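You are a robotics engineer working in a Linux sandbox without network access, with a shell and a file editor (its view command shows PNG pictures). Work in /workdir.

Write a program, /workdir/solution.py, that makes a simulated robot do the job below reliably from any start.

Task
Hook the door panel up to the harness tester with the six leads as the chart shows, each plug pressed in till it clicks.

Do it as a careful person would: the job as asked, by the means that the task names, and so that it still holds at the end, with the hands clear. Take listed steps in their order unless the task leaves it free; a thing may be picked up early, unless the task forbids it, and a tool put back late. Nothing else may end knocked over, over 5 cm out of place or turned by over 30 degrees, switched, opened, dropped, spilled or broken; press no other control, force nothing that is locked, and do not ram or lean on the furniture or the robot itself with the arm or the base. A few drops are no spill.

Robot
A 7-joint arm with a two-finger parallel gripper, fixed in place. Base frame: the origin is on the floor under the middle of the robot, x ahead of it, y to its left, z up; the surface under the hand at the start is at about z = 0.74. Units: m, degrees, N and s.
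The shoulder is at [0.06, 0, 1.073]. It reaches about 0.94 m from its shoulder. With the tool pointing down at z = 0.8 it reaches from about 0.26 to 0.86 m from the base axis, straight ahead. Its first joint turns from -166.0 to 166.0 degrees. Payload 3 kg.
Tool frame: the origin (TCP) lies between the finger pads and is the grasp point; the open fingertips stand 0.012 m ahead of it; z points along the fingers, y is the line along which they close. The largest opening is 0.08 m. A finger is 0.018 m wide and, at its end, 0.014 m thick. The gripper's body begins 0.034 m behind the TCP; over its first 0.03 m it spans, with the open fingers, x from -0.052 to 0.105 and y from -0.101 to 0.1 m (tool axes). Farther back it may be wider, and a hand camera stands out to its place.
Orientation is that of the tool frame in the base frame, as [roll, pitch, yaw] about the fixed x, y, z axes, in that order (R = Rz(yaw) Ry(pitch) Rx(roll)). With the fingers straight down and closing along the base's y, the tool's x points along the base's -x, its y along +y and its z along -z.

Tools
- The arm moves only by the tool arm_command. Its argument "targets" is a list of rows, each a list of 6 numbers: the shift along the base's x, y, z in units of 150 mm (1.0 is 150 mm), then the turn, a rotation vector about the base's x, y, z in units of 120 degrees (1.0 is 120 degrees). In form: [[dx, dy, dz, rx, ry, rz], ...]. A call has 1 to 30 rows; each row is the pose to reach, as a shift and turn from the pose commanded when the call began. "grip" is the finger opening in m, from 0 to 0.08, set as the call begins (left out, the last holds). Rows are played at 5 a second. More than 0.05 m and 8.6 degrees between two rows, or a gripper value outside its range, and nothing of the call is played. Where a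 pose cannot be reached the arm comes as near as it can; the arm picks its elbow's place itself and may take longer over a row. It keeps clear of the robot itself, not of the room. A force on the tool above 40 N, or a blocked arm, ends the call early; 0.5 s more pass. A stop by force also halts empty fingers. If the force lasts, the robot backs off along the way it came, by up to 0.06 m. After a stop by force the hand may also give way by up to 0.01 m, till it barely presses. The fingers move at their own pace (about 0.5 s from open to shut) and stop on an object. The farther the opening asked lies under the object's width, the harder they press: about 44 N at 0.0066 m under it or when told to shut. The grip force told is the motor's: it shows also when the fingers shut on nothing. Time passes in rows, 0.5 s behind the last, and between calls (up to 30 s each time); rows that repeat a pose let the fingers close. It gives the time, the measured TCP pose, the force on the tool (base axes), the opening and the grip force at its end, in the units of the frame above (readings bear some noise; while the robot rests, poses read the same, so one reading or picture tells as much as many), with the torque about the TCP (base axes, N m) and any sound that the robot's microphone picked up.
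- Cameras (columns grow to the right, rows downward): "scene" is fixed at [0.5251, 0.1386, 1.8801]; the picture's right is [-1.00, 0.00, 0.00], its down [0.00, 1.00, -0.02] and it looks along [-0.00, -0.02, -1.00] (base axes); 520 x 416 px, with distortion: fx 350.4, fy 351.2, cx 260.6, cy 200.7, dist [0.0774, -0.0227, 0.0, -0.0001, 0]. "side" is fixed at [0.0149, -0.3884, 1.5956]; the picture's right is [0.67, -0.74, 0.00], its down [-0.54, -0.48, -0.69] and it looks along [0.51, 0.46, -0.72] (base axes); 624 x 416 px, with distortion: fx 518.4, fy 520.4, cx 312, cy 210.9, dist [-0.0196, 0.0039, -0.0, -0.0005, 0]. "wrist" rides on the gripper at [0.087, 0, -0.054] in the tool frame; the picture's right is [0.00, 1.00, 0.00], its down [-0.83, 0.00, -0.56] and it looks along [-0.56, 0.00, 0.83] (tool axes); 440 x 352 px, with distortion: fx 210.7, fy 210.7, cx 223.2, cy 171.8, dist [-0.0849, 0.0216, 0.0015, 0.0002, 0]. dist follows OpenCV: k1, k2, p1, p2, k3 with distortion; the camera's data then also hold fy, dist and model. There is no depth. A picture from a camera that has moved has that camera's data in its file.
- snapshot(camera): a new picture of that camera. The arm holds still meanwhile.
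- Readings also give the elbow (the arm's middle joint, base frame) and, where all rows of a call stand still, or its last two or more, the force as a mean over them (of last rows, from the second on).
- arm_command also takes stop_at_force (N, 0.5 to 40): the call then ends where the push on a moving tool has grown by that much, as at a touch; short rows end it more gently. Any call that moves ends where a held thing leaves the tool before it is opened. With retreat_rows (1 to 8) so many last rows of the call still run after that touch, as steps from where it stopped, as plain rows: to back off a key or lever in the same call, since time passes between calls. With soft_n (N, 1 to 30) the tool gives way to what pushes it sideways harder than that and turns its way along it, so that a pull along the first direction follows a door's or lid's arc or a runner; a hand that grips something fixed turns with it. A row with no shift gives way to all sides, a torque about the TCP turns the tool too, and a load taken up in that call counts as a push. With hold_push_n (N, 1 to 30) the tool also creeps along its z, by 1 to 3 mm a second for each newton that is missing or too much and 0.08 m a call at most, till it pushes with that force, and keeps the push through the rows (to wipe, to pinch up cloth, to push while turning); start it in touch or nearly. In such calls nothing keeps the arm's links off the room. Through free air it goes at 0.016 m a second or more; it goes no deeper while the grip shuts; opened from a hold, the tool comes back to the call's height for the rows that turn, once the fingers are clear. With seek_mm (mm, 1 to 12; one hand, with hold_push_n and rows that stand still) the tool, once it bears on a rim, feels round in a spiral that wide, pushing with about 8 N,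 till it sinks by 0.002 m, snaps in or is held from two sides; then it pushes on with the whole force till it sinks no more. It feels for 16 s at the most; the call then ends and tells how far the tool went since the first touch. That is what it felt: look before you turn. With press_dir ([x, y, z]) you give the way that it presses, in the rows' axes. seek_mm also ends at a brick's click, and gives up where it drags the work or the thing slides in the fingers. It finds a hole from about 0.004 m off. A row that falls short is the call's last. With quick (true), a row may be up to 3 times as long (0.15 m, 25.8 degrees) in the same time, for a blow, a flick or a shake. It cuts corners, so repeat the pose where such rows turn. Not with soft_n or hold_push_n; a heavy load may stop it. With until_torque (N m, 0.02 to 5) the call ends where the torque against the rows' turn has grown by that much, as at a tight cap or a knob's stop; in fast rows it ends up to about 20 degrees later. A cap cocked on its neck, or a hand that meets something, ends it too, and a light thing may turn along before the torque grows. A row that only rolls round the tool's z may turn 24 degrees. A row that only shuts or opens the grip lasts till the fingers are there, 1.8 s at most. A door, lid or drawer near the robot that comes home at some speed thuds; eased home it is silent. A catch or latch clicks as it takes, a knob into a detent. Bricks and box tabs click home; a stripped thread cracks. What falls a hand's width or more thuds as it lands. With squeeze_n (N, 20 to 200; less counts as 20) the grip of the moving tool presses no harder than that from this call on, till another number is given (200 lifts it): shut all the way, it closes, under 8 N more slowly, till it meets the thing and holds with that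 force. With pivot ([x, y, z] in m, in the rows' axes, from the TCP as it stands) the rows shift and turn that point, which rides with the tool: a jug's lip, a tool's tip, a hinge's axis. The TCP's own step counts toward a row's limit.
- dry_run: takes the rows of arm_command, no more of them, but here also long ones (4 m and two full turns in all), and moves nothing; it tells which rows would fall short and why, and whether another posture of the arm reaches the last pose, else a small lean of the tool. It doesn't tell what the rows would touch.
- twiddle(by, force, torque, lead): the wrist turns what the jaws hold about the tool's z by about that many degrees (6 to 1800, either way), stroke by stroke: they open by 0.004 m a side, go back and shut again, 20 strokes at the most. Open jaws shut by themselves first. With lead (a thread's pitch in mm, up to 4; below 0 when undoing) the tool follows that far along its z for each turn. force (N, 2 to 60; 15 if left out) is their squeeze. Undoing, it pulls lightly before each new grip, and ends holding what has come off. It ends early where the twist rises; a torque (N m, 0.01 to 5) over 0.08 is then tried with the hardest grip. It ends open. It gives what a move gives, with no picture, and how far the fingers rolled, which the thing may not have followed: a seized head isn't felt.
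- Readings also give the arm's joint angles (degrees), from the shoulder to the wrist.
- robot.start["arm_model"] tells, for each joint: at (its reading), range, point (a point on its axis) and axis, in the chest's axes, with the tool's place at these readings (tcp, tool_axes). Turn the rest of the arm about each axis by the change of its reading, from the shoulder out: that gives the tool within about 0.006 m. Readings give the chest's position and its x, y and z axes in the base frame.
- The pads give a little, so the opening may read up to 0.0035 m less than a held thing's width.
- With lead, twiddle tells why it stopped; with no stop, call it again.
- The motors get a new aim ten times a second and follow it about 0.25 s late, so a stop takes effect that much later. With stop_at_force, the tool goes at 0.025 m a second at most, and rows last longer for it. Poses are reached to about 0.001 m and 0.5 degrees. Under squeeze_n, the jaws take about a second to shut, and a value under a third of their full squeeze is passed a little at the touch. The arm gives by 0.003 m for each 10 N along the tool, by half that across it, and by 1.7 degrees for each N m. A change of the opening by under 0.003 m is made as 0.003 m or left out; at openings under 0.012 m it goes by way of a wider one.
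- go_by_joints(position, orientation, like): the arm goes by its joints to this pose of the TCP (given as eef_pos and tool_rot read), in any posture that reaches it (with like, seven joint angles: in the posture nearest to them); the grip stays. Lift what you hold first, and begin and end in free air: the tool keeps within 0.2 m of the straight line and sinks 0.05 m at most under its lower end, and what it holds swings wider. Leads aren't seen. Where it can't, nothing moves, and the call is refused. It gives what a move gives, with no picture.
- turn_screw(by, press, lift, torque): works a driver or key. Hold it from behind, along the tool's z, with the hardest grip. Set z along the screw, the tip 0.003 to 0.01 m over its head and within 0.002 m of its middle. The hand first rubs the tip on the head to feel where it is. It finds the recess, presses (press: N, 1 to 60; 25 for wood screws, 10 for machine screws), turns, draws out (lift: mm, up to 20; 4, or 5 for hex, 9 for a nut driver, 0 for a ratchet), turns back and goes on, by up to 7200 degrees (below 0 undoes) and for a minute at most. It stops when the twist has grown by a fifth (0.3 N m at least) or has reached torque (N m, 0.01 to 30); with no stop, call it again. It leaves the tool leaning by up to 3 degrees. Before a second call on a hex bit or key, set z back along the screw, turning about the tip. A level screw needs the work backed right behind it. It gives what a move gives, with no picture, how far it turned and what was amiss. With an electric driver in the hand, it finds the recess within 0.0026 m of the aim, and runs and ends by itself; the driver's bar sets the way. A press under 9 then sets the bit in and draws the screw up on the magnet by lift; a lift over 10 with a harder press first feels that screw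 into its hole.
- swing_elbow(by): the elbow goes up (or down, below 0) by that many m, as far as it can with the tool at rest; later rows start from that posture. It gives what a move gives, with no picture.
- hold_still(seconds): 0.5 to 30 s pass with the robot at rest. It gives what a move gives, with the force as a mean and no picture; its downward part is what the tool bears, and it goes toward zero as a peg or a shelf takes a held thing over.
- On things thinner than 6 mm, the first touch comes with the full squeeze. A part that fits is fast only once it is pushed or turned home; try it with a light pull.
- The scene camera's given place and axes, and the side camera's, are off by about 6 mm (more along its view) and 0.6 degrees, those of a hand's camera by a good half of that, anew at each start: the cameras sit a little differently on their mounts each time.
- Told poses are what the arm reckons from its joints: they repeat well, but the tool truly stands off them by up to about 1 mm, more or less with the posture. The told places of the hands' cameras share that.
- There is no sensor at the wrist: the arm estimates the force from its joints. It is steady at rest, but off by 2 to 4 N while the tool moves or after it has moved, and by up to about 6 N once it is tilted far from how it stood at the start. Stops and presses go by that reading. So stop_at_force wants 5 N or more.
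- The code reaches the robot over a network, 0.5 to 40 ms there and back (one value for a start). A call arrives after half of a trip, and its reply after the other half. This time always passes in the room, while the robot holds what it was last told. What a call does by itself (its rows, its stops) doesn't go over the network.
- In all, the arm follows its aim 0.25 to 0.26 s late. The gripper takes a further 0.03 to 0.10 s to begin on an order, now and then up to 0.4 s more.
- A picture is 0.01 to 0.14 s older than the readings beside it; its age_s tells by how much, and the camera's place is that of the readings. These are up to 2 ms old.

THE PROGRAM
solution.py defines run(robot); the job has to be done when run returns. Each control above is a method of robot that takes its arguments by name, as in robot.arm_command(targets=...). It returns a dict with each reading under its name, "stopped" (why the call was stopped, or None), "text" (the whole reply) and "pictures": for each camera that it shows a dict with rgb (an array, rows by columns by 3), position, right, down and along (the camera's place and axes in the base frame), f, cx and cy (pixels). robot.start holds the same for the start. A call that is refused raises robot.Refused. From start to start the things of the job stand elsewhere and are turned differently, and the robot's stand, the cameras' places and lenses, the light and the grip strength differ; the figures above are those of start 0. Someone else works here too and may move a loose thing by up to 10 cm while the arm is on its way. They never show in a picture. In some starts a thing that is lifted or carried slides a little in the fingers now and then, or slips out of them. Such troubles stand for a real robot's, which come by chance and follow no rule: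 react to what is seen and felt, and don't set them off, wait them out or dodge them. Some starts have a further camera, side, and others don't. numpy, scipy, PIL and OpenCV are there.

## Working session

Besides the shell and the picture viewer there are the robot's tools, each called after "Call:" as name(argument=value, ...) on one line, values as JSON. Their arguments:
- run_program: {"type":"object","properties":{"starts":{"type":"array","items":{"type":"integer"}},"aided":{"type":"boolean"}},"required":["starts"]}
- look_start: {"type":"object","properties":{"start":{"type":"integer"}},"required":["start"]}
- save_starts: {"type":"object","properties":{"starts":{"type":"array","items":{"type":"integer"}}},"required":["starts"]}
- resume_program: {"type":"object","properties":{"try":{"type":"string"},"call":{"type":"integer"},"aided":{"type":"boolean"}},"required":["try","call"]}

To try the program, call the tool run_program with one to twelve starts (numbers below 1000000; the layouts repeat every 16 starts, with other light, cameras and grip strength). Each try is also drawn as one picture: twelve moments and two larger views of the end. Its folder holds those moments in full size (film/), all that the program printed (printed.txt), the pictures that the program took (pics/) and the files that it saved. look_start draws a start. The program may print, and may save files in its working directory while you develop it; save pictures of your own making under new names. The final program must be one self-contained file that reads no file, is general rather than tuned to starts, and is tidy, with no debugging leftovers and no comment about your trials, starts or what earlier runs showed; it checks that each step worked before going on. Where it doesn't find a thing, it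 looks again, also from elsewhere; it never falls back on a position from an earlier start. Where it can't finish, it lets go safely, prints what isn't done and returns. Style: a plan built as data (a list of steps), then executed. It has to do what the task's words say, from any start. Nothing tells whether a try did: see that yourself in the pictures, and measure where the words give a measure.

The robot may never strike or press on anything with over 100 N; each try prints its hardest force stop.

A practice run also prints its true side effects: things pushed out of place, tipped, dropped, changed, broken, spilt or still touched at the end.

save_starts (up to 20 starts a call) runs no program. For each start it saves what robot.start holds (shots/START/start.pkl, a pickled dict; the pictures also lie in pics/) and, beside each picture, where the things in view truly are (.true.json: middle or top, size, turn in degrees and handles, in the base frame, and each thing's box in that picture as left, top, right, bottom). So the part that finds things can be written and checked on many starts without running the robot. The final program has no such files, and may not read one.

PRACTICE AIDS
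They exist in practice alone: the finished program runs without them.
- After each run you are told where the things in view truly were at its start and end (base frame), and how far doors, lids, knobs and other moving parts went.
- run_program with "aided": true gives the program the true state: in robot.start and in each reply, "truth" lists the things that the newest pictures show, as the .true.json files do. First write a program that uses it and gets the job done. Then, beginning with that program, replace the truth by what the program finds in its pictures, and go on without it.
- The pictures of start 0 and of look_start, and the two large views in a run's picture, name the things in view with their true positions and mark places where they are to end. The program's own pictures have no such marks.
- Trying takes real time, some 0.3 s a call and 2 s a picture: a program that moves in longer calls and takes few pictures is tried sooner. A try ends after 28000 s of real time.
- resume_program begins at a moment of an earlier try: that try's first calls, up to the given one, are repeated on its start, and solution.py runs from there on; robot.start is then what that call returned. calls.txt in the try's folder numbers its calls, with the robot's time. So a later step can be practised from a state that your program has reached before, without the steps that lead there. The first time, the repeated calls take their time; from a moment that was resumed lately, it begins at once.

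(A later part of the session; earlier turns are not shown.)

```bash
cd /workdir; cat src/g_job.py | head -520
```

```text
# ---------------------------------------------------------------- the job

CRUISE_Z = TABLE_Z + 0.26           # the tool passes over the plugged leads at this height
SNAG_Z = TABLE_Z + 0.19             # below this the hand can be caught in them
HANG_Z = TABLE_Z + CABLE + 0.05     # a lead hangs clear of the table from this height
HANG_OFF = 0.05                     # and this far behind the held plug
UPRIGHT = 4.0                       # a plug is stood up to this angle from the fingers' line
SLANT = 30.0                        # and can be plugged in up to this one
LIGHT_GRIP, FIRM_GRIP = 20, 200
LIGHT_PUSH, FIRM_PUSH = 12, 28
FINGERTIP = 0.013                   # ahead of the tool's origin
SKIM = 0.0012                       # the plug's nose passes this far over a box
FLUSH = 0.0007                      # a plug that stands higher than this may have a cable under it
PROUD = 0.0013                      # one that stands higher than this is not right home
LATCHED = 0.0042                    # and one that stands higher than this has come out of its catch
ENTRIES = 4                         # how often a plug is put in to get it flush


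def cheapest(options, extra):
    """The best of some (cost, thing), where extra(thing) is a further cost that is slow to find."""
    best = (np.inf, None)
    for cost, thing in sorted(options, key=lambda option: option[0]):
        if cost >= best[0]:
            break
        best = min(best, (cost + extra(thing), thing), key=lambda option: option[0])
    return best[1]


def backed(pose, by):
    """A tool pose drawn back along its fingers."""
    return pose @ frame(Z * -by)


def is_plug(opening):
    return THICK - 0.002 < opening < WIDE + 0.0012


class Job:
    """The robot's actions, and what it has learnt about the bench."""

    def __init__(self, robot):
        self.robot, self.arm = robot, Arm(robot)
        self.bench = self.balance = self.wiring = None
        self.lead = self.hold = None                            # the colour in work, and its plug in the fingers
        self.last_seen = {}                                     # colour -> where a loose plug lay
        self.views = []                                         # the newest pair of views
        self.attempt = 0                                        # how often the present step has failed
        self.tried = []                                         # the grasps tried on a plug as it lies now
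        self.entries = collections.Counter()                    # how often a plug has been brought to a socket
        self.unsure = set()                                     # the sockets where one may be standing loose

    # ------------------------------------------------------------ moving and looking

    def move(self, *goals, **options):
        """A move through free air."""
        why = self.arm.go(*goals, **options)
        if why:
            raise Trouble(f"the arm stopped: {why}")
        if np.linalg.norm(self.arm.position - goals[-1][:3, 3]) > 0.006:
            raise Trouble("the arm fell short")

    def travel(self, goal, **options):
        """Up, across and down to the goal with an empty hand."""
        start = self.arm.pose
        floor = max(start[2, 3], goal[2, 3])
        for z in (floor, max(floor, CRUISE_Z), max(floor, CRUISE_Z + 0.1)):
            above = self.arm.across(start, goal, z, 0.035)
            if not self.bench or all(self.bench.is_free(pose, 0.015) for pose in above[1:]):
                break
        self.move(*above, goal, goal, **options)

    def park(self):
        """Take the hand high above the bench, with the arm in its plain posture."""
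        azimuth = heading(self.bench.top[:3, 3] if self.bench else self.arm.position)
        home = hand(turn(Z, azimuth) @ (0.56, 0, TABLE_Z + 0.41), azimuth)
        try:
            self.travel(home)
        except Trouble:
            if self.arm.state["stopped"] or not self.arm.twisted:
                raise
        if self.arm.twisted:
            self.arm.untwist(home)

    def snap(self):
        """A picture from the hand; it also keeps the boxes' places up to date."""
        picture = self.arm.snap()
        for box in self.bench.boxes:
            follow(picture, box)
        return picture

    def view(self):
        view = View(self.snap(), self.balance)
        self.bench.mask(view)
        pose, half = self.arm.pose, self.arm.opening / 2
        view.blank(apply(pose, block((-0.03, -0.1, -0.05), (0.027, 0.1, -0.033))), [view.open])
        for side in (-1, 1):
            finger = taper(-0.034, (0.012, 0.014), 0.013, (0.010, 0.008)) + Y * (half + 0.0075)
            finger[0::2, 1] += 0.006
            view.blank(apply(pose, finger * (1, side, 1)), [view.open])
        return view

    def look_at(self, target, distance, turned=0, tilt=15):
        """Two views of a place on the table, from points well apart."""
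        options = []
        for facing, less, further in itertools.product((0, -40, 40, 80, -80), range(0, tilt + 16, 15),
                                                       (0, 0.04, 0.08, 0.14)):
            centre = self.arm.viewpoint(target, distance + further, heading(target) + facing, tilt - less)
            pair = [shifted(centre, centre[:3, 1] * side * 0.3 * distance) for side in (-1, 1)]
            options.append((abs(facing - turned) / 80 + less / 40 + further * 12, pair))

        def extra(pair):
            free = all(self.bench.is_free(pose, 0.02) for pose in pair)
            return sum(map(self.arm.strain, pair)) if free else np.inf

        pair = cheapest(options, extra)
        if pair is None:
            raise Trouble("there is no place to look from")
        self.views = []
        for pose in sorted(pair, key=lambda pose: np.linalg.norm(pose[:3, 3] - self.arm.position)):
            self.travel(pose, grip=0.08)
            self.views.append(self.view())
        self.bench.note_litter(self.views)

    # ------------------------------------------------------------ getting to know the bench

    def rough_boxes(self):
        """Find both boxes: where the fixed cameras show a row of sockets, else all round."""
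        places = [(box.place[:3], box.away) for data in self.robot.start["pictures"].values()
                  for score, box, _ in socket_rows(Picture(data), "tester")[:2] if score > 0.7]
        places = places[:2] + [(apply(frame(Z * TABLE_Z, turn(Z, a)), X * 0.58), a) for a in (0, 40, -40, 75, -75)]
        for place, away in places[self.attempt:]:
            self.travel(self.arm.viewpoint(place, 0.36, away, 15), grip=0.08)
            picture = self.arm.snap()
            boxes = find_boxes(picture)
            if boxes:
                return picture, boxes
        raise Trouble("the tester and the panel were not found")

    def survey(self):
        """Measure the boxes, the hand camera's mounting and the chart's place; read the chart."""
        overview, (tester, panel) = self.rough_boxes()
        gap, pictures = (tester.place[:3] + panel.place[:3]) / 2, [overview]
        for along, facing, tilt in ((0, 165, 12), (-0.03, 80, 0), (0, 0, 0), (0.03, -65, 22)):
            self.travel(self.arm.viewpoint(gap + tester.pose[:3, 0] * along, 0.21, tester.away + facing, tilt))
            pictures.append(self.arm.snap())
        self.travel(self.arm.viewpoint(apply(panel.pose, Y * -0.03), 0.2, panel.away, 20))
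        labels = self.arm.snap()
        pictures.append(labels)
        self.arm.correction = adjust(pictures, (tester, panel))
        for box in (tester, panel):
            prints = np.ma.masked_invalid([top_print(picture, box) for picture in pictures])
            box.face = np.float32(np.ma.median(prints, 0).filled(0))
        paper = labels.sample(labels.rgb, plane_points(panel.pose, np.arange(-0.16, 0.16, 0.001),
                                                       np.arange(-0.04, -0.027, 0.001))).reshape(-1, 3)
        white = paper[paper.sum(1) > np.percentile(paper.sum(1), 70)].mean(0)
        self.balance = white.mean() / white
        for along in (0, -0.1, 0.1):
            self.travel(self.arm.viewpoint(apply(tester.pose, (along, 0.23, 0.1)), 0.34, tester.away, -25))
            try:
                sheet = self.arm.snap()
                chart = find_chart(sheet, tester)
                self.wiring = read_chart(sheet, chart, labels, panel)
                self.bench = Bench(tester, panel, chart)
                return
            except Trouble as trouble:
                print(f"{trouble}; looking from elsewhere")
        raise Trouble("the chart could not be read")

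    def loose_plugs(self, colour, around, reach):
        """The unplugged plugs of this colour in the newest views."""
        seated = [box.sockets[index] + Z * LONG / 2 for box, index in self.bench.sockets_of(colour)]
        plugs = [pose for _, pose in find_plugs(self.views, colour, around, reach)
                 if all(np.linalg.norm(pose[:3, 3] - place) > 0.025 for place in seated)][:2 - len(seated)]
        if plugs:
            self.last_seen[colour] = np.mean([pose[:3, 3] for pose in plugs
                                              if np.linalg.norm((pose - plugs[0])[:3, 3]) < 0.12], 0)
        return plugs

    def scan_table(self):
        """Note where the leads lie."""
        for side in (1, -1):
            place = apply(self.bench.top, (0.3 * side, 0.07, 0))
            self.look_at(place, 0.36)
            for colour, _, _ in self.wiring:
                if colour not in self.last_seen:
                    self.loose_plugs(colour, place, 0.27)

    def locate(self):
        """Look for the lead's loose plugs: where they were, then all over the table."""
        places = [apply(self.bench.top, (x, y, 0)) for x, y in
                  ((-0.3, 0.07), (0.3, 0.07), (0, 0.03), (-0.45, 0), (0.45, 0), (-0.25, 0.2), (0.25, 0.2))]
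        if self.lead in self.last_seen:
            places.sort(key=lambda place: np.linalg.norm(place - self.last_seen[self.lead]))
            places.insert(0, None)
        turned = (0, 40, -40, 80)[self.attempt % 4]
        for place in places:
            try:
                if place is not None:
                    self.look_at(place, 0.36, turned)
                    if not self.loose_plugs(self.lead, place, 0.27):
                        continue
                for _ in range(2):
                    place = self.last_seen[self.lead]
                    self.look_at(place, 0.23, turned)
                    plugs = self.loose_plugs(self.lead, place, 0.15)
                    if not plugs or np.linalg.norm(self.last_seen[self.lead] - place) < 0.06:
                        break
                if plugs:
                    return plugs
            except Trouble as trouble:
                print(f"{trouble}; looking from elsewhere")
        raise Trouble(f"no loose {self.lead} plug was found")

    # ------------------------------------------------------------ picking a plug up

    def set_on(self, pose, opening, floor, clutter):
        """A grasp raised until the fingers clear the floor, and its cost by what lies there or failed there."""
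        fingers = apply(pose, finger_points(opening))
        rise = max(floor - fingers[:, 2].min(), 0)
        pose, fingers = shifted(pose, Z * rise), fingers + Z * rise
        low = fingers[fingers[:, 2] < floor + 0.014][None]
        crowd = np.min([picture.sample(mask, low) for picture, mask in clutter], 0).sum() if low.size else 0
        again = sum(np.exp(-np.linalg.norm((pose - other)[:3, 3]) / 0.02 - np.linalg.norm((pose - other)[:3, :3]))
                    for other in self.tried)
        return pose, crowd / 8 + rise * 60 + 1.5 * again

    def awkwardness(self, pose, opening):
        """The cost of coming down to a grasp, by the room and the strain; infinite where it cannot be done."""
        room = min(self.bench.room(backed(pose, by), opening) for by in (0.003, 0.05))
        if room < 0.003:
            return np.inf
        return max(0.01 - room, 0) * 50 + max(self.arm.strain(pose), self.arm.strain(backed(pose, 0.05)))

    def grasps(self, plug, narrow_cost):
        """Ways to take a plug, as (cost, (tool pose, hold, opening, plug))."""
        clutter = [(view.picture, view.clutter()) for view in self.views]
        floor = self.bench.floor(plug[:3, 3]) + 0.002
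        for wide, flip, angle, roll, skew in itertools.product(
                (True, False), (0, 180), range(-90, 91, 10), (0, -12, 12, -22, 22, -34, 34), (0, -14, 14)):
            hold = Hold((0.002 * np.sign(angle), 0, 0.004) + turn(Y, angle)[:, 2] * 0.003, angle, wide)
            pose = (plug @ frame(rotation=turn(Z, flip + roll)) @ inverse(hold.pose)
                    @ frame(rotation=turn(Z, skew)))
            lean = angle_between(pose[:3, 2], -Z)
            if lean > 42:
                continue
            opening = hold.width + 0.009 + 0.0002 * abs(roll) + 0.0004 * abs(skew)
            pose, cost = self.set_on(pose, opening, floor, clutter)
            hold.middle = apply(inverse(pose), plug[:3, 3]) * (1, 0, 1)
            cost += (max(abs(angle) - 15, 0) / 50 + (abs(roll) / 20) ** 2 + abs(skew) / 14 + lean / 150
                     + 1.2 * (angle < 0) + narrow_cost * (not wide) + 250 * max(hold.middle[2] - 0.0135, 0))
            if hold.middle[2] < 0.0175:
                yield cost, (pose, hold, opening, plug)

    def best_grasp(self, plugs, box, index):
        """The best way to take one of the plugs for this socket, or None where the hand has no room."""
        narrow = self.insertion(Hold((-0.005, 0, 0.012), UPRIGHT + 6, False), box, index, box.place[:3])
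        options = [option for plug in plugs for option in self.grasps(plug, 4.0 * (narrow is None))]
        return cheapest(options, lambda grasp: self.awkwardness(grasp[0], grasp[2]))

    def come_round(self, pose, hold, opening):
        """Bring the open fingers round a plug: from above or, if something lies beside it, along its length."""
        above = backed(pose, 0.025)
        self.move(above)
        if self.arm.touch(pose):
            return
        for way in np.array((-0.03, 0.03)) * hold.side:
            aside = unit(pose[:3, 0] * (1, 1, 0)) * way
            if self.awkwardness(shifted(pose, aside), opening) < np.inf:
                self.move(backed(self.arm.pose, 0.015), shifted(above, aside), step=0.015)
                if self.arm.touch(shifted(pose, aside)) and self.arm.touch(pose):
                    return
        raise Trouble("something was in the way")

    def pick(self, grasp, plugs):
        pose, hold, opening, plug = grasp
        self.tried.append(pose)
        for x, y, _ in apply(inverse(pose), [other[:3, 3] for other in plugs]):
            if abs(x) < 0.025 and 0.02 < abs(y) < opening / 2 + 0.025:
                pose = pose @ frame(Y * -np.copysign(0.002, y))
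        self.travel(backed(pose, 0.05), grip=opening)
        score, seen = PlugFit([self.view()], self.lead).near(plug)
        if score < 0.3 or np.linalg.norm((seen - plug)[:3, 3]) > 0.007:
            raise Trouble("the plug is no longer where it lay")
        self.come_round(seen @ inverse(plug) @ pose, hold, opening)
        self.arm.play([self.arm.pose], grip=0.0, squeeze_n=LIGHT_GRIP)
        width = self.arm.opening
        if not THICK - 0.002 < width < np.hypot(THICK, WIDE) + 0.001:
            raise Trouble(f"the fingers closed to {width:.4f} m, which is no plug")
        self.hold = Hold(hold.middle, hold.angle, width > (THICK + WIDE) / 2 - 0.0003)
        self.move(shifted(self.arm.pose, Z * 0.06), step=0.02)
        self.hold.wide = self.arm.opening > (THICK + WIDE) / 2 - 0.0003
        self.measure(beyond=10)

    def pinch(self, plug):
        """Take the lead by its cable, close to a plug that the hand cannot get at."""
        centre, views, opening, options = plug[:3, 3], self.views, 0.022, []
        self.look_at(centre, 0.23, tilt=45)
        clutter = [(view.picture, view.clutter()) for view in views]
        for point, direction in cable_runs(views + self.views, self.lead, centre, 0.13):
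            apart = np.linalg.norm(point - centre)
            for flip, tilt in itertools.product((0, 180), (0, 20, -20, 35, -35) if 0.035 < apart < 0.12 else ()):
                pose, cost = self.set_on(backed(hand(point, direction + flip, tilt), 0.006), opening,
                                         self.bench.floor(point) + 0.0005, clutter)
                options.append((cost + apart * 15 + abs(tilt) / 50 + 3 * max(plug[:3, 2] @ unit(point - centre), 0), pose))
        pose = cheapest(options, lambda pose: self.awkwardness(pose, opening))
        if pose is None:
            raise Trouble("the hand has no room to take the lead")
        self.tried.append(pose)
        self.travel(backed(pose, 0.05), grip=opening)
        self.move(backed(pose, 0.025))
        self.arm.touch(pose)
        self.arm.play([self.arm.pose], grip=0.0, squeeze_n=LIGHT_GRIP)
        if not 0.0008 < self.arm.opening < 0.009:
            raise Trouble("the fingers missed the cable")
        ahead = np.copysign(np.linalg.norm(centre - pose[:3, 3]), apply(inverse(pose), centre)[0])
        self.hold = Hold((ahead, 0, 0.004), np.copysign(90, ahead), True)
        self.move(shifted(self.arm.pose, Z * 0.06), step=0.02)

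    def measure(self, beyond=0):
        """See how the plug sits in the fingers, heeding turns beyond so many degrees; returns the picture."""
        if not is_plug(self.arm.opening):
            raise Trouble(f"the fingers stand at {self.arm.opening:.4f} m: the plug is askew or has slipped out")
        picture = self.snap()
        match, seen = fit_hold(picture, self.arm.pose, self.lead, self.balance, self.hold)
        change = max(abs(seen.angle - self.hold.angle), np.linalg.norm(seen.middle - self.hold.middle) / 0.0005)
        if match > 0.26 and self.hold.angle > -40 and change > beyond:
            self.hold = seen
        return picture

    # ------------------------------------------------------------ standing a plug up

    def walls(self):
        """Top edges to lever a plug's nose against, as (point, outward direction, cost of being near the sockets)."""
        for box, y, cost in ((self.bench.tester, 0.065, 0), (self.bench.tester, 0.03, 0.4), (self.bench.tester, 0.0, 0.7),
                             (self.bench.panel, -0.035, 0.7)):
            for side in (-1, 1):
                yield apply(box.pose, (side * BOX_END, y, 0)), box.pose[:3, 0] * side, cost

    def levering(self, edge, outward, lean, skew):
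        """Tool poses that swing the held plug into line by leaning its nose on a wall, and the new hold."""
        hold, sign = self.hold, self.hold.side
        axis = hold.pose[:3, 2]
        lever = (hold.tip - Z * 0.003) @ axis + 0.005
        pivot = hold.tip - axis * lever
        outward = turn(Z, skew) @ outward
        half, across = (0.0035, 0.005) if hold.wide else (0.005, 0.0035)
        edge = edge + outward * across * abs(np.tan(np.radians(skew)))
        lean = min(lean, abs(hold.angle) - UPRIGHT)
        slants = np.linspace(abs(hold.angle) - lean, UPRIGHT, int((abs(hold.angle) - lean - UPRIGHT) / 4) + 2)
        stages = [(slant, lean) for slant in slants] + [(UPRIGHT, a) for a in np.linspace(lean, 0, int(lean / 4) + 2)]
        poses = []
        for slant, tilt in stages:
            sin, cos = np.sin(np.radians(slant)), np.cos(np.radians(slant))
            depth = np.interp(slant, (UPRIGHT, 60), (0.008, 0.015))
            place = edge + outward * (lever * sin + half * cos) + Z * (lever * cos - depth)
            poses.append(hand(place, heading(outward * sign), -sign * tilt) @ frame(-pivot))
        after = Hold(pivot + turn(Y, sign * UPRIGHT)[:, 2] * (lever - TIP), sign * UPRIGHT, hold.wide, sign)
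        return [shifted(poses[0], outward * 0.006)] + poses, after, outward

    def stand_up(self):
        """Turn the held plug until it points along the fingers."""
        anchor, options = self.bench.anchor(self.lead), []
        for (edge, outward, cost), lean, skew in itertools.product(self.walls(), (24, 16, 8, 0), (0, -25, 25)):
            if anchor is None or np.linalg.norm(edge - anchor) < CABLE - 0.085:
                cost += np.linalg.norm(edge - self.arm.position) * 5 + (24 - lean) / 40 + abs(skew) / 50
                options.append((cost + 3 * (outward @ self.bench.outward(self.arm.position) < 0),
                                self.levering(edge, outward, lean, skew)))

        def extra(option):
            poses = option[0]
            if min(self.bench.room(pose, self.hold.width) for pose in poses[::3] + poses[-1:]) < 0.003:
                return np.inf
            return max(self.arm.strain(poses[0]), self.arm.strain(poses[-1]))

        best = cheapest(options, extra)
        if best is None:
            raise Trouble("there is no wall to stand the plug up against")
        poses, after, outward = best
        self.carry(shifted(poses[0], Z * 0.03 + outward * 0.008), TABLE_Z + 0.15)
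        if not self.arm.touch(poses[0]):
            raise Trouble("something was in the way")
        self.move(*poses[1:], squeeze_n=LIGHT_GRIP)
        self.hold = after
        self.move(shifted(self.arm.pose, outward * 0.004), shifted(self.arm.pose, outward * 0.008 + Z * 0.012))
        self.climb_out()
        self.measure()

    # ------------------------------------------------------------ carrying a lead

    def carry(self, goal, z):
        """Take the held plug over to a goal at about this height, as far as its lead allows."""
        start, anchor = self.arm.pose, self.bench.anchor(self.lead)
        for z in (max(z, goal[2, 3]), max(CRUISE_Z, goal[2, 3])):
            across = self.arm.across(start, goal, z, 0.025)
            if min(self.bench.room(pose, WIDE) for pose in across) > 0.01:
                break
        if anchor is not None:
            leash = CABLE - 0.085 - abs(self.hold.middle[0])
            for pose in across:
                apart = np.linalg.norm((pose[:3, 3] - anchor)[:2])
                top = anchor[2] + np.sqrt(max(leash ** 2 - apart ** 2, 0))
                pose[2, 3] = min(z, max(top, min(start[2, 3], goal[2, 3])))
        self.move(*across, goal, step=0.03)

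    def lay_tail(self, place, goal):
        """Lift a free lead clear, lay its hanging end at a place, and come down to the goal."""
        start = self.arm.pose
        over = frame(place + unit(goal[:3, 0] * (1, 1, 0)) * HANG_OFF * self.hold.side, goal[:3, :3])
        z = HANG_Z + 0.17 * (np.linalg.norm((start - over)[:2, 3]) > 0.25)
        self.move(self.arm.at_height(start, HANG_Z), *self.arm.across(start, over, z, 0.027), step=0.03)
        way = goal[:3, 3] - over[:3, 3]
        level = unit(way * (1, 1, 0))
        arc = [shifted(over, radius * (level * np.cos(a) + Z * np.sin(a)))
               for a, radius in zip(np.linspace(np.pi / 2, np.arctan2(way[2], way @ level), 12),
                                    np.linspace(CABLE - 0.06, np.linalg.norm(way), 12))]
        self.move(*(self.arm.at_height(pose, pose[2, 3]) for pose in arc), goal, step=0.025)

    def put_down(self):
        """Lay the held plug on a clear part of the table, away from where it lay."""
        sockets, shunned = self.bench.sockets_of(self.lead), self.tried[-1][:3, 3] * (1, 1, 0) + Z * TABLE_Z
        if sockets:
            place = self.bench.tail_place(*sockets[0], [self.lead], shunned)[1]
            nose = heading(place - self.bench.anchor(self.lead))
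        else:
            place = self.bench.lead_place(self.arm.position, [self.lead], shunned)[1]
            nose = heading(-self.bench.outward(place))
        topple, options = not self.hold.wide and abs(self.hold.angle) < SLANT, []
        for swing, lean in itertools.product(range(-135, 181, 45), (30, 15, 0)):
            tilt = np.clip(90 - abs(self.hold.angle), 0, lean) * self.hold.side
            facing, cost = nose + swing + 180 * (self.hold.side > 0), abs(swing) / 90 - abs(tilt) / 60
            if topple:
                facing, tilt, cost = nose + swing, -self.hold.angle, abs(abs(swing) - 90) / 30
            options.append((cost, hand(place + Z * (0.05 + 0.011 * topple), facing, tilt) @ frame(-self.hold.middle)))
        goal = cheapest(options, lambda pose: self.awkwardness(shifted(pose, Z * -0.035), 0.03))
        if goal is None:
            goal = hand(place + Z * 0.06, heading(place))
        if sockets:
            self.carry(goal, CRUISE_Z)
        else:
            self.lay_tail(place + self.bench.outward(place) * 0.14, goal)
        self.last_seen[self.lead], self.tried = place, []
        self.arm.touch(shifted(goal, Z * -0.035))
        if topple:
            self.release()
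            way = self.arm.pose[:3, 1] * -np.sign(self.arm.pose[:3, 1] @ turn(Z, nose)[:, 0])
            self.arm.touch(shifted(self.arm.pose, way * 0.025))

    def release(self):
        """Open the fingers a little."""
        if self.arm.opening < WIDE + 0.003 or self.hold:
            self.arm.play([self.arm.pose], grip=max(self.arm.opening, THICK) + 0.012)
        self.hold = None

    def shed(self, facing):
        """Give a loop that has caught the camera some slack, and turn the hand about the camera to this facing."""
        camera = self.arm.told_mount[:3, 3]
        x, y, _ = apply(inverse(self.bench.top) @ self.arm.pose, camera)
        inward = np.array((np.clip(x, -0.08, 0.08) - x, 0.05 - y, 0))
        place = apply(self.bench.top, (x, y, 0.185) + inward * 0.05 / max(np.linalg.norm(inward), 0.05))
        azimuth, now, _ = self.arm.parts(self.arm.pose)
        poses = (hand(place, step) @ frame(-camera)
                 for step in np.linspace(now, np.clip(facing, azimuth - 120, azimuth + 210), 20))
        self.arm.touch(self.arm.pose, *itertools.takewhile(lambda pose: self.bench.room(pose, WIDE) > 0, poses))

    def climb_out(self):
        """Raise the hand upright out of the plugged leads, shedding any loop that it catches."""
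        facing = self.arm.parts(self.arm.pose)[1]
        for swing, force in ((0, 8), (100, 8), (-100, 8), (170, 8), (-170, 8), (0, 25)):
            if (self.arm.pose @ self.arm.told_mount)[2, 3] > SNAG_Z + 0.045:
                return
            if swing and self.bench:
                self.shed(facing + swing)
            upright = hand(self.arm.position, self.arm.parts(self.arm.pose)[1])
            self.arm.touch(self.arm.at_height(upright, max(upright[2, 3], SNAG_Z)), force=force)

    def let_go(self):
        """Open the fingers and raise the hand."""
        self.release()
        if self.arm.position[2] < SNAG_Z:
            self.arm.touch(backed(self.arm.pose, 0.035), force=8)
        self.climb_out()
        if self.arm.position[2] < CRUISE_Z:
            self.arm.go(self.arm.at_height(self.arm.pose, CRUISE_Z))

    def recover(self):
        """Get the hand empty and clear after a step that failed, and see whether the boxes have stayed put."""
        if self.arm.slipped:
            self.arm.play([self.arm.pose] * 5)
        self.arm.ease()
        if self.hold and self.arm.opening > 0.0008:
            try:
                self.climb_out()
                self.put_down()
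            except Trouble as trouble:
                print(f"while putting the lead down: {trouble}")
        if self.hold and self.tried:
            self.last_seen[self.lead], self.tried = np.r_[self.arm.position[:2], TABLE_Z], []
        self.let_go()
        if self.arm.twisted:
            self.park()
        if self.bench:
            self.look_at(self.bench.middle, 0.3)

    # ------------------------------------------------------------ plugging in

    def insertion(self, hold, box, index, toward):
        """The tool pose with the plug's tip at the socket's mouth, or None where there is no room."""
        options, near = [], np.linalg.norm(self.arm.position - box.sockets[index]) < 0.11
        for facing in box.away + np.array((0, 180) if hold.wide else (90, -90)):
            pose = hand(box.sockets[index], facing, -hold.angle) @ frame(-hold.tip)
            if abs(hold.angle) < SLANT and self.bench.room(shifted(pose, -Z * 0.005), hold.width) > 0:
                tail = turn(Z, facing)[:, 0] * hold.side
                swing = abs(self.arm.parts(pose)[1] - self.arm.parts(self.arm.pose)[1])
                options.append((swing / (30 if near else 250) - 0.3 * tail @ unit(toward - pose[:3, 3]), pose))
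        return cheapest(options, self.entanglement)

    def entanglement(self, pose):
        """The cost of a pose at a socket: the arm's strain, and more if the camera is among plugged leads."""
```

```bash
cd /workdir; sed -n 520,742p src/g_job.py; cat src/h_plan.py
```

```text
        """The cost of a pose at a socket: the arm's strain, and more if the camera is among plugged leads."""
        camera = (pose @ self.arm.told_mount)[:3, 3]
        among = any(np.linalg.norm((box.sockets[index] - camera)[:2]) < 0.06 for box, index in self.bench.seated)
        return self.arm.strain(pose) + 1.0 * among

    def fetch(self, box, index):
        """Take a loose plug of the lead, stand it up and bring it over the socket."""
        plugs = self.locate()
        grasp = None if self.tried and self.attempt % 3 == 2 else self.best_grasp(plugs, box, index)
        if grasp is None:
            self.pinch(plugs[0])
            raise Trouble("the plug has to be laid elsewhere first")
        self.pick(grasp, plugs)
        toward = self.slack_side(box, index)
        for enough in (SLANT - 10, SLANT - 3, SLANT - 3):
            if abs(self.hold.angle) > enough:
                self.stand_up()
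        pose = self.insertion(self.hold, box, index, toward)
        if pose is None or self.hold.overlap < 5:
            raise Trouble("held like this, the plug cannot go into its socket")
        if self.bench.sockets_of(self.lead):
            self.carry(shifted(pose, Z * 0.045), CRUISE_Z - 0.02)
        else:
            self.last_seen[self.lead] = toward
            self.lay_tail(toward + unit(toward - box.sockets[index]) * (0.02, 0.02, 0), shifted(pose, Z * 0.045))

    def slack_side(self, box, index):
        """Where the lead runs to from this socket: its plugged end, or a resting place for its loose one."""
        anchor = self.bench.anchor(self.lead)
        return self.bench.tail_place(box, index, [self.lead])[1] if anchor is None else anchor

    def aim(self, box, index):
        """From above the socket: the tool pose at its mouth, and the side on which a cable lies across it, if any."""
        for _ in range(3):
            picture = self.measure()
            pose = self.insertion(self.hold, box, index, self.slack_side(box, index))
            if pose is None:
                raise Trouble("the plug has turned in the fingers")
            if np.linalg.norm((pose - self.arm.pose)[:2, 3]) < 0.015:
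                offset = socket_offset(picture, box, index)
                return shifted(pose, offset), cable_side(picture, box.sockets[index] + offset)
            self.carry(shifted(pose, Z * 0.045), self.arm.position[2] + 0.04)
        raise Trouble("the socket or the plug does not stay put")

    def sweep(self, box, pose, cable, swept):
        """Draw the held plug's nose across the socket at this pose, another way than before: over the edge
        that faces the other box, so that a cable drops off it, or else well back. Returns the way taken."""
        edge, options = min(DEPTH[box.name], key=abs), []
        for over, angle in itertools.product((True, False), (0, 35, -35)):
            way = turn(Z, angle + 180 * (over != (edge > 0))) @ box.pose[:3, 1]
            reach = (abs(edge) + 0.006) / np.cos(np.radians(angle))
            stops = [(-0.02, SKIM), (reach, SKIM)] + over * [(reach, -0.008), (reach + 0.011, -0.012)]
            cost = 1.5 * sum(max(way @ other, 0) for other in swept) - 0.5 * way @ cable - over
            options.append((cost, (way, [shifted(pose, way * along + Z * up) for along, up in stops])))

        def extra(option):
            poses = option[1]
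            poses = self.arm.line(poses[0], poses[1], 0.015) + poses
            return 0 if all(self.bench.room(pose, self.hold.width) > 0.002 for pose in poses) else np.inf

        best = cheapest(options, extra)
        if best is None:
            return cable
        way, poses = best
        self.move(shifted(poses[0], Z * 0.034), shifted(poses[0], Z * 0.019), step=0.015)
        self.arm.touch(*poses)
        self.arm.touch(shifted(self.arm.pose, Z * (pose[2, 3] + 0.03 - self.arm.position[2])))
        self.move(shifted(pose, Z * 0.045), shifted(pose, Z * 0.045), step=0.02)
        return way

    def clear(self, box, index):
        """From above the socket: sweep off any cable that is seen across it; returns as `aim` does."""
        (pose, cable), swept = self.aim(box, index), []
        while cable is not None and len(swept) < 3:
            swept.append(self.sweep(box, pose, cable, swept))
            pose, cable = self.aim(box, index)
        return pose, cable

    def enter(self, box, index):
        """From above the socket: feel for the hole and press the plug in, gently if it is held by its edge.
        Where a cable may be in the way, the plug comes in from the side, from another one each time."""
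        firm, earlier = self.hold.overlap > 35, self.entries[box, index]
        self.arm.play([self.arm.pose] * 2, grip=0.0, squeeze_n=FIRM_GRIP if firm else LIGHT_GRIP)
        self.entries[box, index] += 1
        for tries in range(earlier, earlier + 3):
            pose, cable = self.clear(box, index)
            if tries:
                cable = turn(Z, 110 * (tries - 1)) @ (box.pose[:3, 1] if cable is None else -cable)
            start = shifted(pose, Z * SKIM - (0 if cable is None else cable * 0.016))
            self.move(shifted(start, Z * 0.034), shifted(start, Z * 0.019), step=0.015)
            self.unsure.add((box, index))
            self.arm.clicked = False
            self.arm.touch(start)
            if cable is not None:
                self.arm.touch(shifted(pose, Z * SKIM))
            self.arm.press(FIRM_PUSH if firm else LIGHT_PUSH, seek_mm=4)
            tip = apply(self.arm.pose, self.hold.tip) - box.sockets[index]
            if self.arm.clicked or tip[2] < -0.0035 and np.linalg.norm(tip[:2]) < 0.0035:
                return
            self.arm.ease()
            self.arm.go(shifted(self.arm.pose, Z * 0.015), step=0.01)
            self.move(shifted(pose, Z * 0.045), step=0.015)
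        raise Trouble("the plug did not go into its socket")

    def over(self, box, index, height):
        """The upright tool pose nearest the present one that is square to a socket, its fingertips this high."""
        facing = box.away + 90 * np.round((self.arm.parts(self.arm.pose)[1] - box.away) / 90)
        return hand(box.sockets[index] + Z * (height + FINGERTIP), facing)

    def see_rise(self, box, index):
        """How high the plug between the open fingers is seen to stand on its socket, or None if it does not show."""
        picture, seat = self.snap(), self.over(box, index, LONG / 2 - FINGERTIP)
        wide = abs(seat[:3, 1] @ box.pose[:3, 0]) > 0.7
        match, rise = fit_rise(picture, shifted(seat, socket_offset(picture, box, index)), self.lead, self.balance, wide)
        return rise if match > 0.2 else None

    def feel_rise(self, box, index):
        """Come down lightly on the shoulders of a plug in this socket; how high it stands, or None for no plug."""
        for _ in range(3):
            if self.arm.touch(self.over(box, index, LONG - 0.008), step=0.001, force=5):
                return None
            if not self.arm.slipped:
                break
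        return self.arm.position[2] - self.over(box, index, LONG)[2, 3]

    def thumb(self, box, index):
        """Press ever harder on the shoulders of a plug that stands in this socket, until it has clicked.
        Returns how high it stands then, or None for no plug."""
        self.move(self.over(box, index, LONG + 0.013), step=0.01)
        self.arm.play([self.arm.pose] * 2, grip=0.0095)
        rise = self.feel_rise(box, index)
        for further in (0, 0.003, 0.004, 0.005):
            if rise is None or self.arm.clicked and rise < LATCHED or further and rise < PROUD:
                break
            self.arm.press(FIRM_PUSH, rows=8)
            if further and not self.arm.clicked:
                self.arm.go(*[shifted(self.arm.pose, Z * -further)] * 4, step=0.001)
            self.arm.ease()
            self.arm.go(shifted(self.arm.pose, Z * 0.004))
            rise = self.feel_rise(box, index)
        self.arm.go(shifted(self.arm.pose, Z * 0.004))
        self.release()
        return rise

    def seat(self, box, index):
        """From above the socket: get the held plug in and let go of it; returns as `thumb` does."""
        self.enter(box, index)
        self.release()
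        rise = self.see_rise(box, index) if self.arm.clicked else None
        return self.thumb(box, index) if rise is None or rise > FLUSH else rise

    def revisit(self, box, index):
        """Come over a socket with an empty hand and press on the plug there; returns as `thumb` does."""
        self.look_at(box.sockets[index], 0.3)
        pose = cheapest([(0, hand(box.sockets[index] + Z * 0.06, box.away + turned)) for turned in (0, 180)],
                        self.entanglement)
        if pose is None:
            raise Trouble("the socket is out of reach")
        self.travel(pose, grip=0.03)
        return self.thumb(box, index)

    def draw_out(self, box, index):
        """Take hold of the plug that stands in this socket and lift it out."""
        hold, pops = Hold((-0.002, 0, 0.009), UPRIGHT + 6, True), self.arm.pops
        pose = self.insertion(hold, box, index, self.slack_side(box, index))
        if pose is None or not self.arm.touch(shifted(pose, Z * 0.015), shifted(pose, Z * -0.007)):
            raise Trouble("something was in the way")
        self.arm.play([self.arm.pose], grip=0.0, squeeze_n=FIRM_GRIP)
        self.hold = hold
        self.move(shifted(pose, Z * 0.01), shifted(pose, Z * 0.045), step=0.005)
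        self.arm.pops = pops

    def is_home(self, box, index, rise):
        """Whether a plug that stands this high is in. The oftener it has been put in, the less flush it need be."""
        entries = self.entries[box, index]
        if entries >= ENTRIES and self.arm.clicked:
            return rise < LATCHED
        return rise < (FLUSH if entries < 2 else PROUD)

    def plug_in(self, colour, box, index):
        """Get a plug of this lead into the socket, pressed right home with nothing caught under it."""
        self.lead, rise = colour, None
        self.arm.clicked &= self.attempt > 0
        if self.arm.twisted:
            self.park()
        if (box, index) in self.unsure:
            rise = self.revisit(box, index)
        if rise is None:
            self.unsure.discard((box, index))
            self.let_go()
            self.fetch(box, index)
            rise = self.seat(box, index)
        for _ in range(ENTRIES - 1):
            if rise is not None and not self.is_home(box, index, rise):
                self.draw_out(box, index)
                rise = self.seat(box, index)
        if rise is None or not self.is_home(box, index, rise):
            raise Trouble("the plug has not gone home")
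        self.bench.seated[box, index] = colour
        self.bench.litter.pop(colour, None)
        self.let_go()

    def inspect(self):
        """Look over the sockets, and feel them if more plugs were heard to come out than are seen missing."""
        for side in (-1, 1):
            self.look_at(self.bench.middle + self.bench.top[:3, 0] * 0.08 * side, 0.27)
            for box, index in list(self.bench.seated):
                if SOCKET_X[index] * side > 0 and is_empty(self.views, self.bench.seated[box, index], box.sockets[index]):
                    self.note_loose(box, index)
        if self.arm.pops > 0:
            for box, index in list(self.bench.seated):
                self.arm.clicked = False
                rise = self.revisit(box, index)
                self.let_go()
                if rise is None or rise > PROUD and not self.arm.clicked and self.entries[box, index] < ENTRIES:
                    self.note_loose(box, index)
        self.arm.pops = 0

    def note_loose(self, box, index):
        colour = self.bench.seated.pop((box, index))
        print(f"the {colour} plug has come out of {box.name} socket {index + 1}")
        self.last_seen[colour] = box.sockets[index]
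        self.arm.pops -= 1


# ---------------------------------------------------------------- the plan

Step = collections.namedtuple("Step", "name action arguments tries")
PATIENCE = 2400                     # s; after this a step that fails is not begun again


def plugging_steps(job):
    """A step for each empty socket. Inner and short leads go first, and each lead's outer socket,
    so that a loose end never has to lie across plugs that are in."""
    leads = []
    for colour, tester_socket, panel_socket in job.wiring:
        ends = sorted([(job.bench.panel, panel_socket), (job.bench.tester, tester_socket)],
                      key=lambda end: -abs(end[1] - 2.5))
        leads.append((abs(ends[0][1] - 2.5), abs(tester_socket - panel_socket), colour, ends))
    return [Step(f"{colour} lead into {box.name} socket {index + 1}", job.plug_in, (colour, box, index), 8)
            for _, _, colour, ends in sorted(leads, key=lambda lead: lead[:2])
            for box, index in ends if (box, index) not in job.bench.seated]


def succeeds(job, name, action, *arguments):
    try:
        action(*arguments)
    except (Trouble, job.robot.Refused, ValueError, cv2.error) as trouble:
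        print(f"{name}: {trouble}")
        return False
    return True


def execute(job, plan):
    """Do the steps in turn; one that fails is begun afresh with an empty hand."""
    for step in plan:
        job.tried = []
        for job.attempt in range(step.tries):
            if succeeds(job, step.name, step.action, *step.arguments):
                break
            succeeds(job, "get the hand clear", job.recover)
            if job.arm.state["clock"] > PATIENCE:
                return


def run(robot):
    job = Job(robot)
    execute(job, [Step("survey the bench", job.survey, (), 3)])
    if job.bench:
        execute(job, [Step("look for the leads", job.scan_table, (), 2)])
        for _ in range(3):
            if plugging_steps(job):
                execute(job, plugging_steps(job) + [Step("check the sockets", job.inspect, (), 2)])
    execute(job, [Step("park the hand", job.park, (), 2)])
    undone = [step.name for step in plugging_steps(job)] if job.bench else ["all of the job"]
    print("Not done: " + "; ".join(undone) if undone else "All twelve plugs have clicked home.")
```

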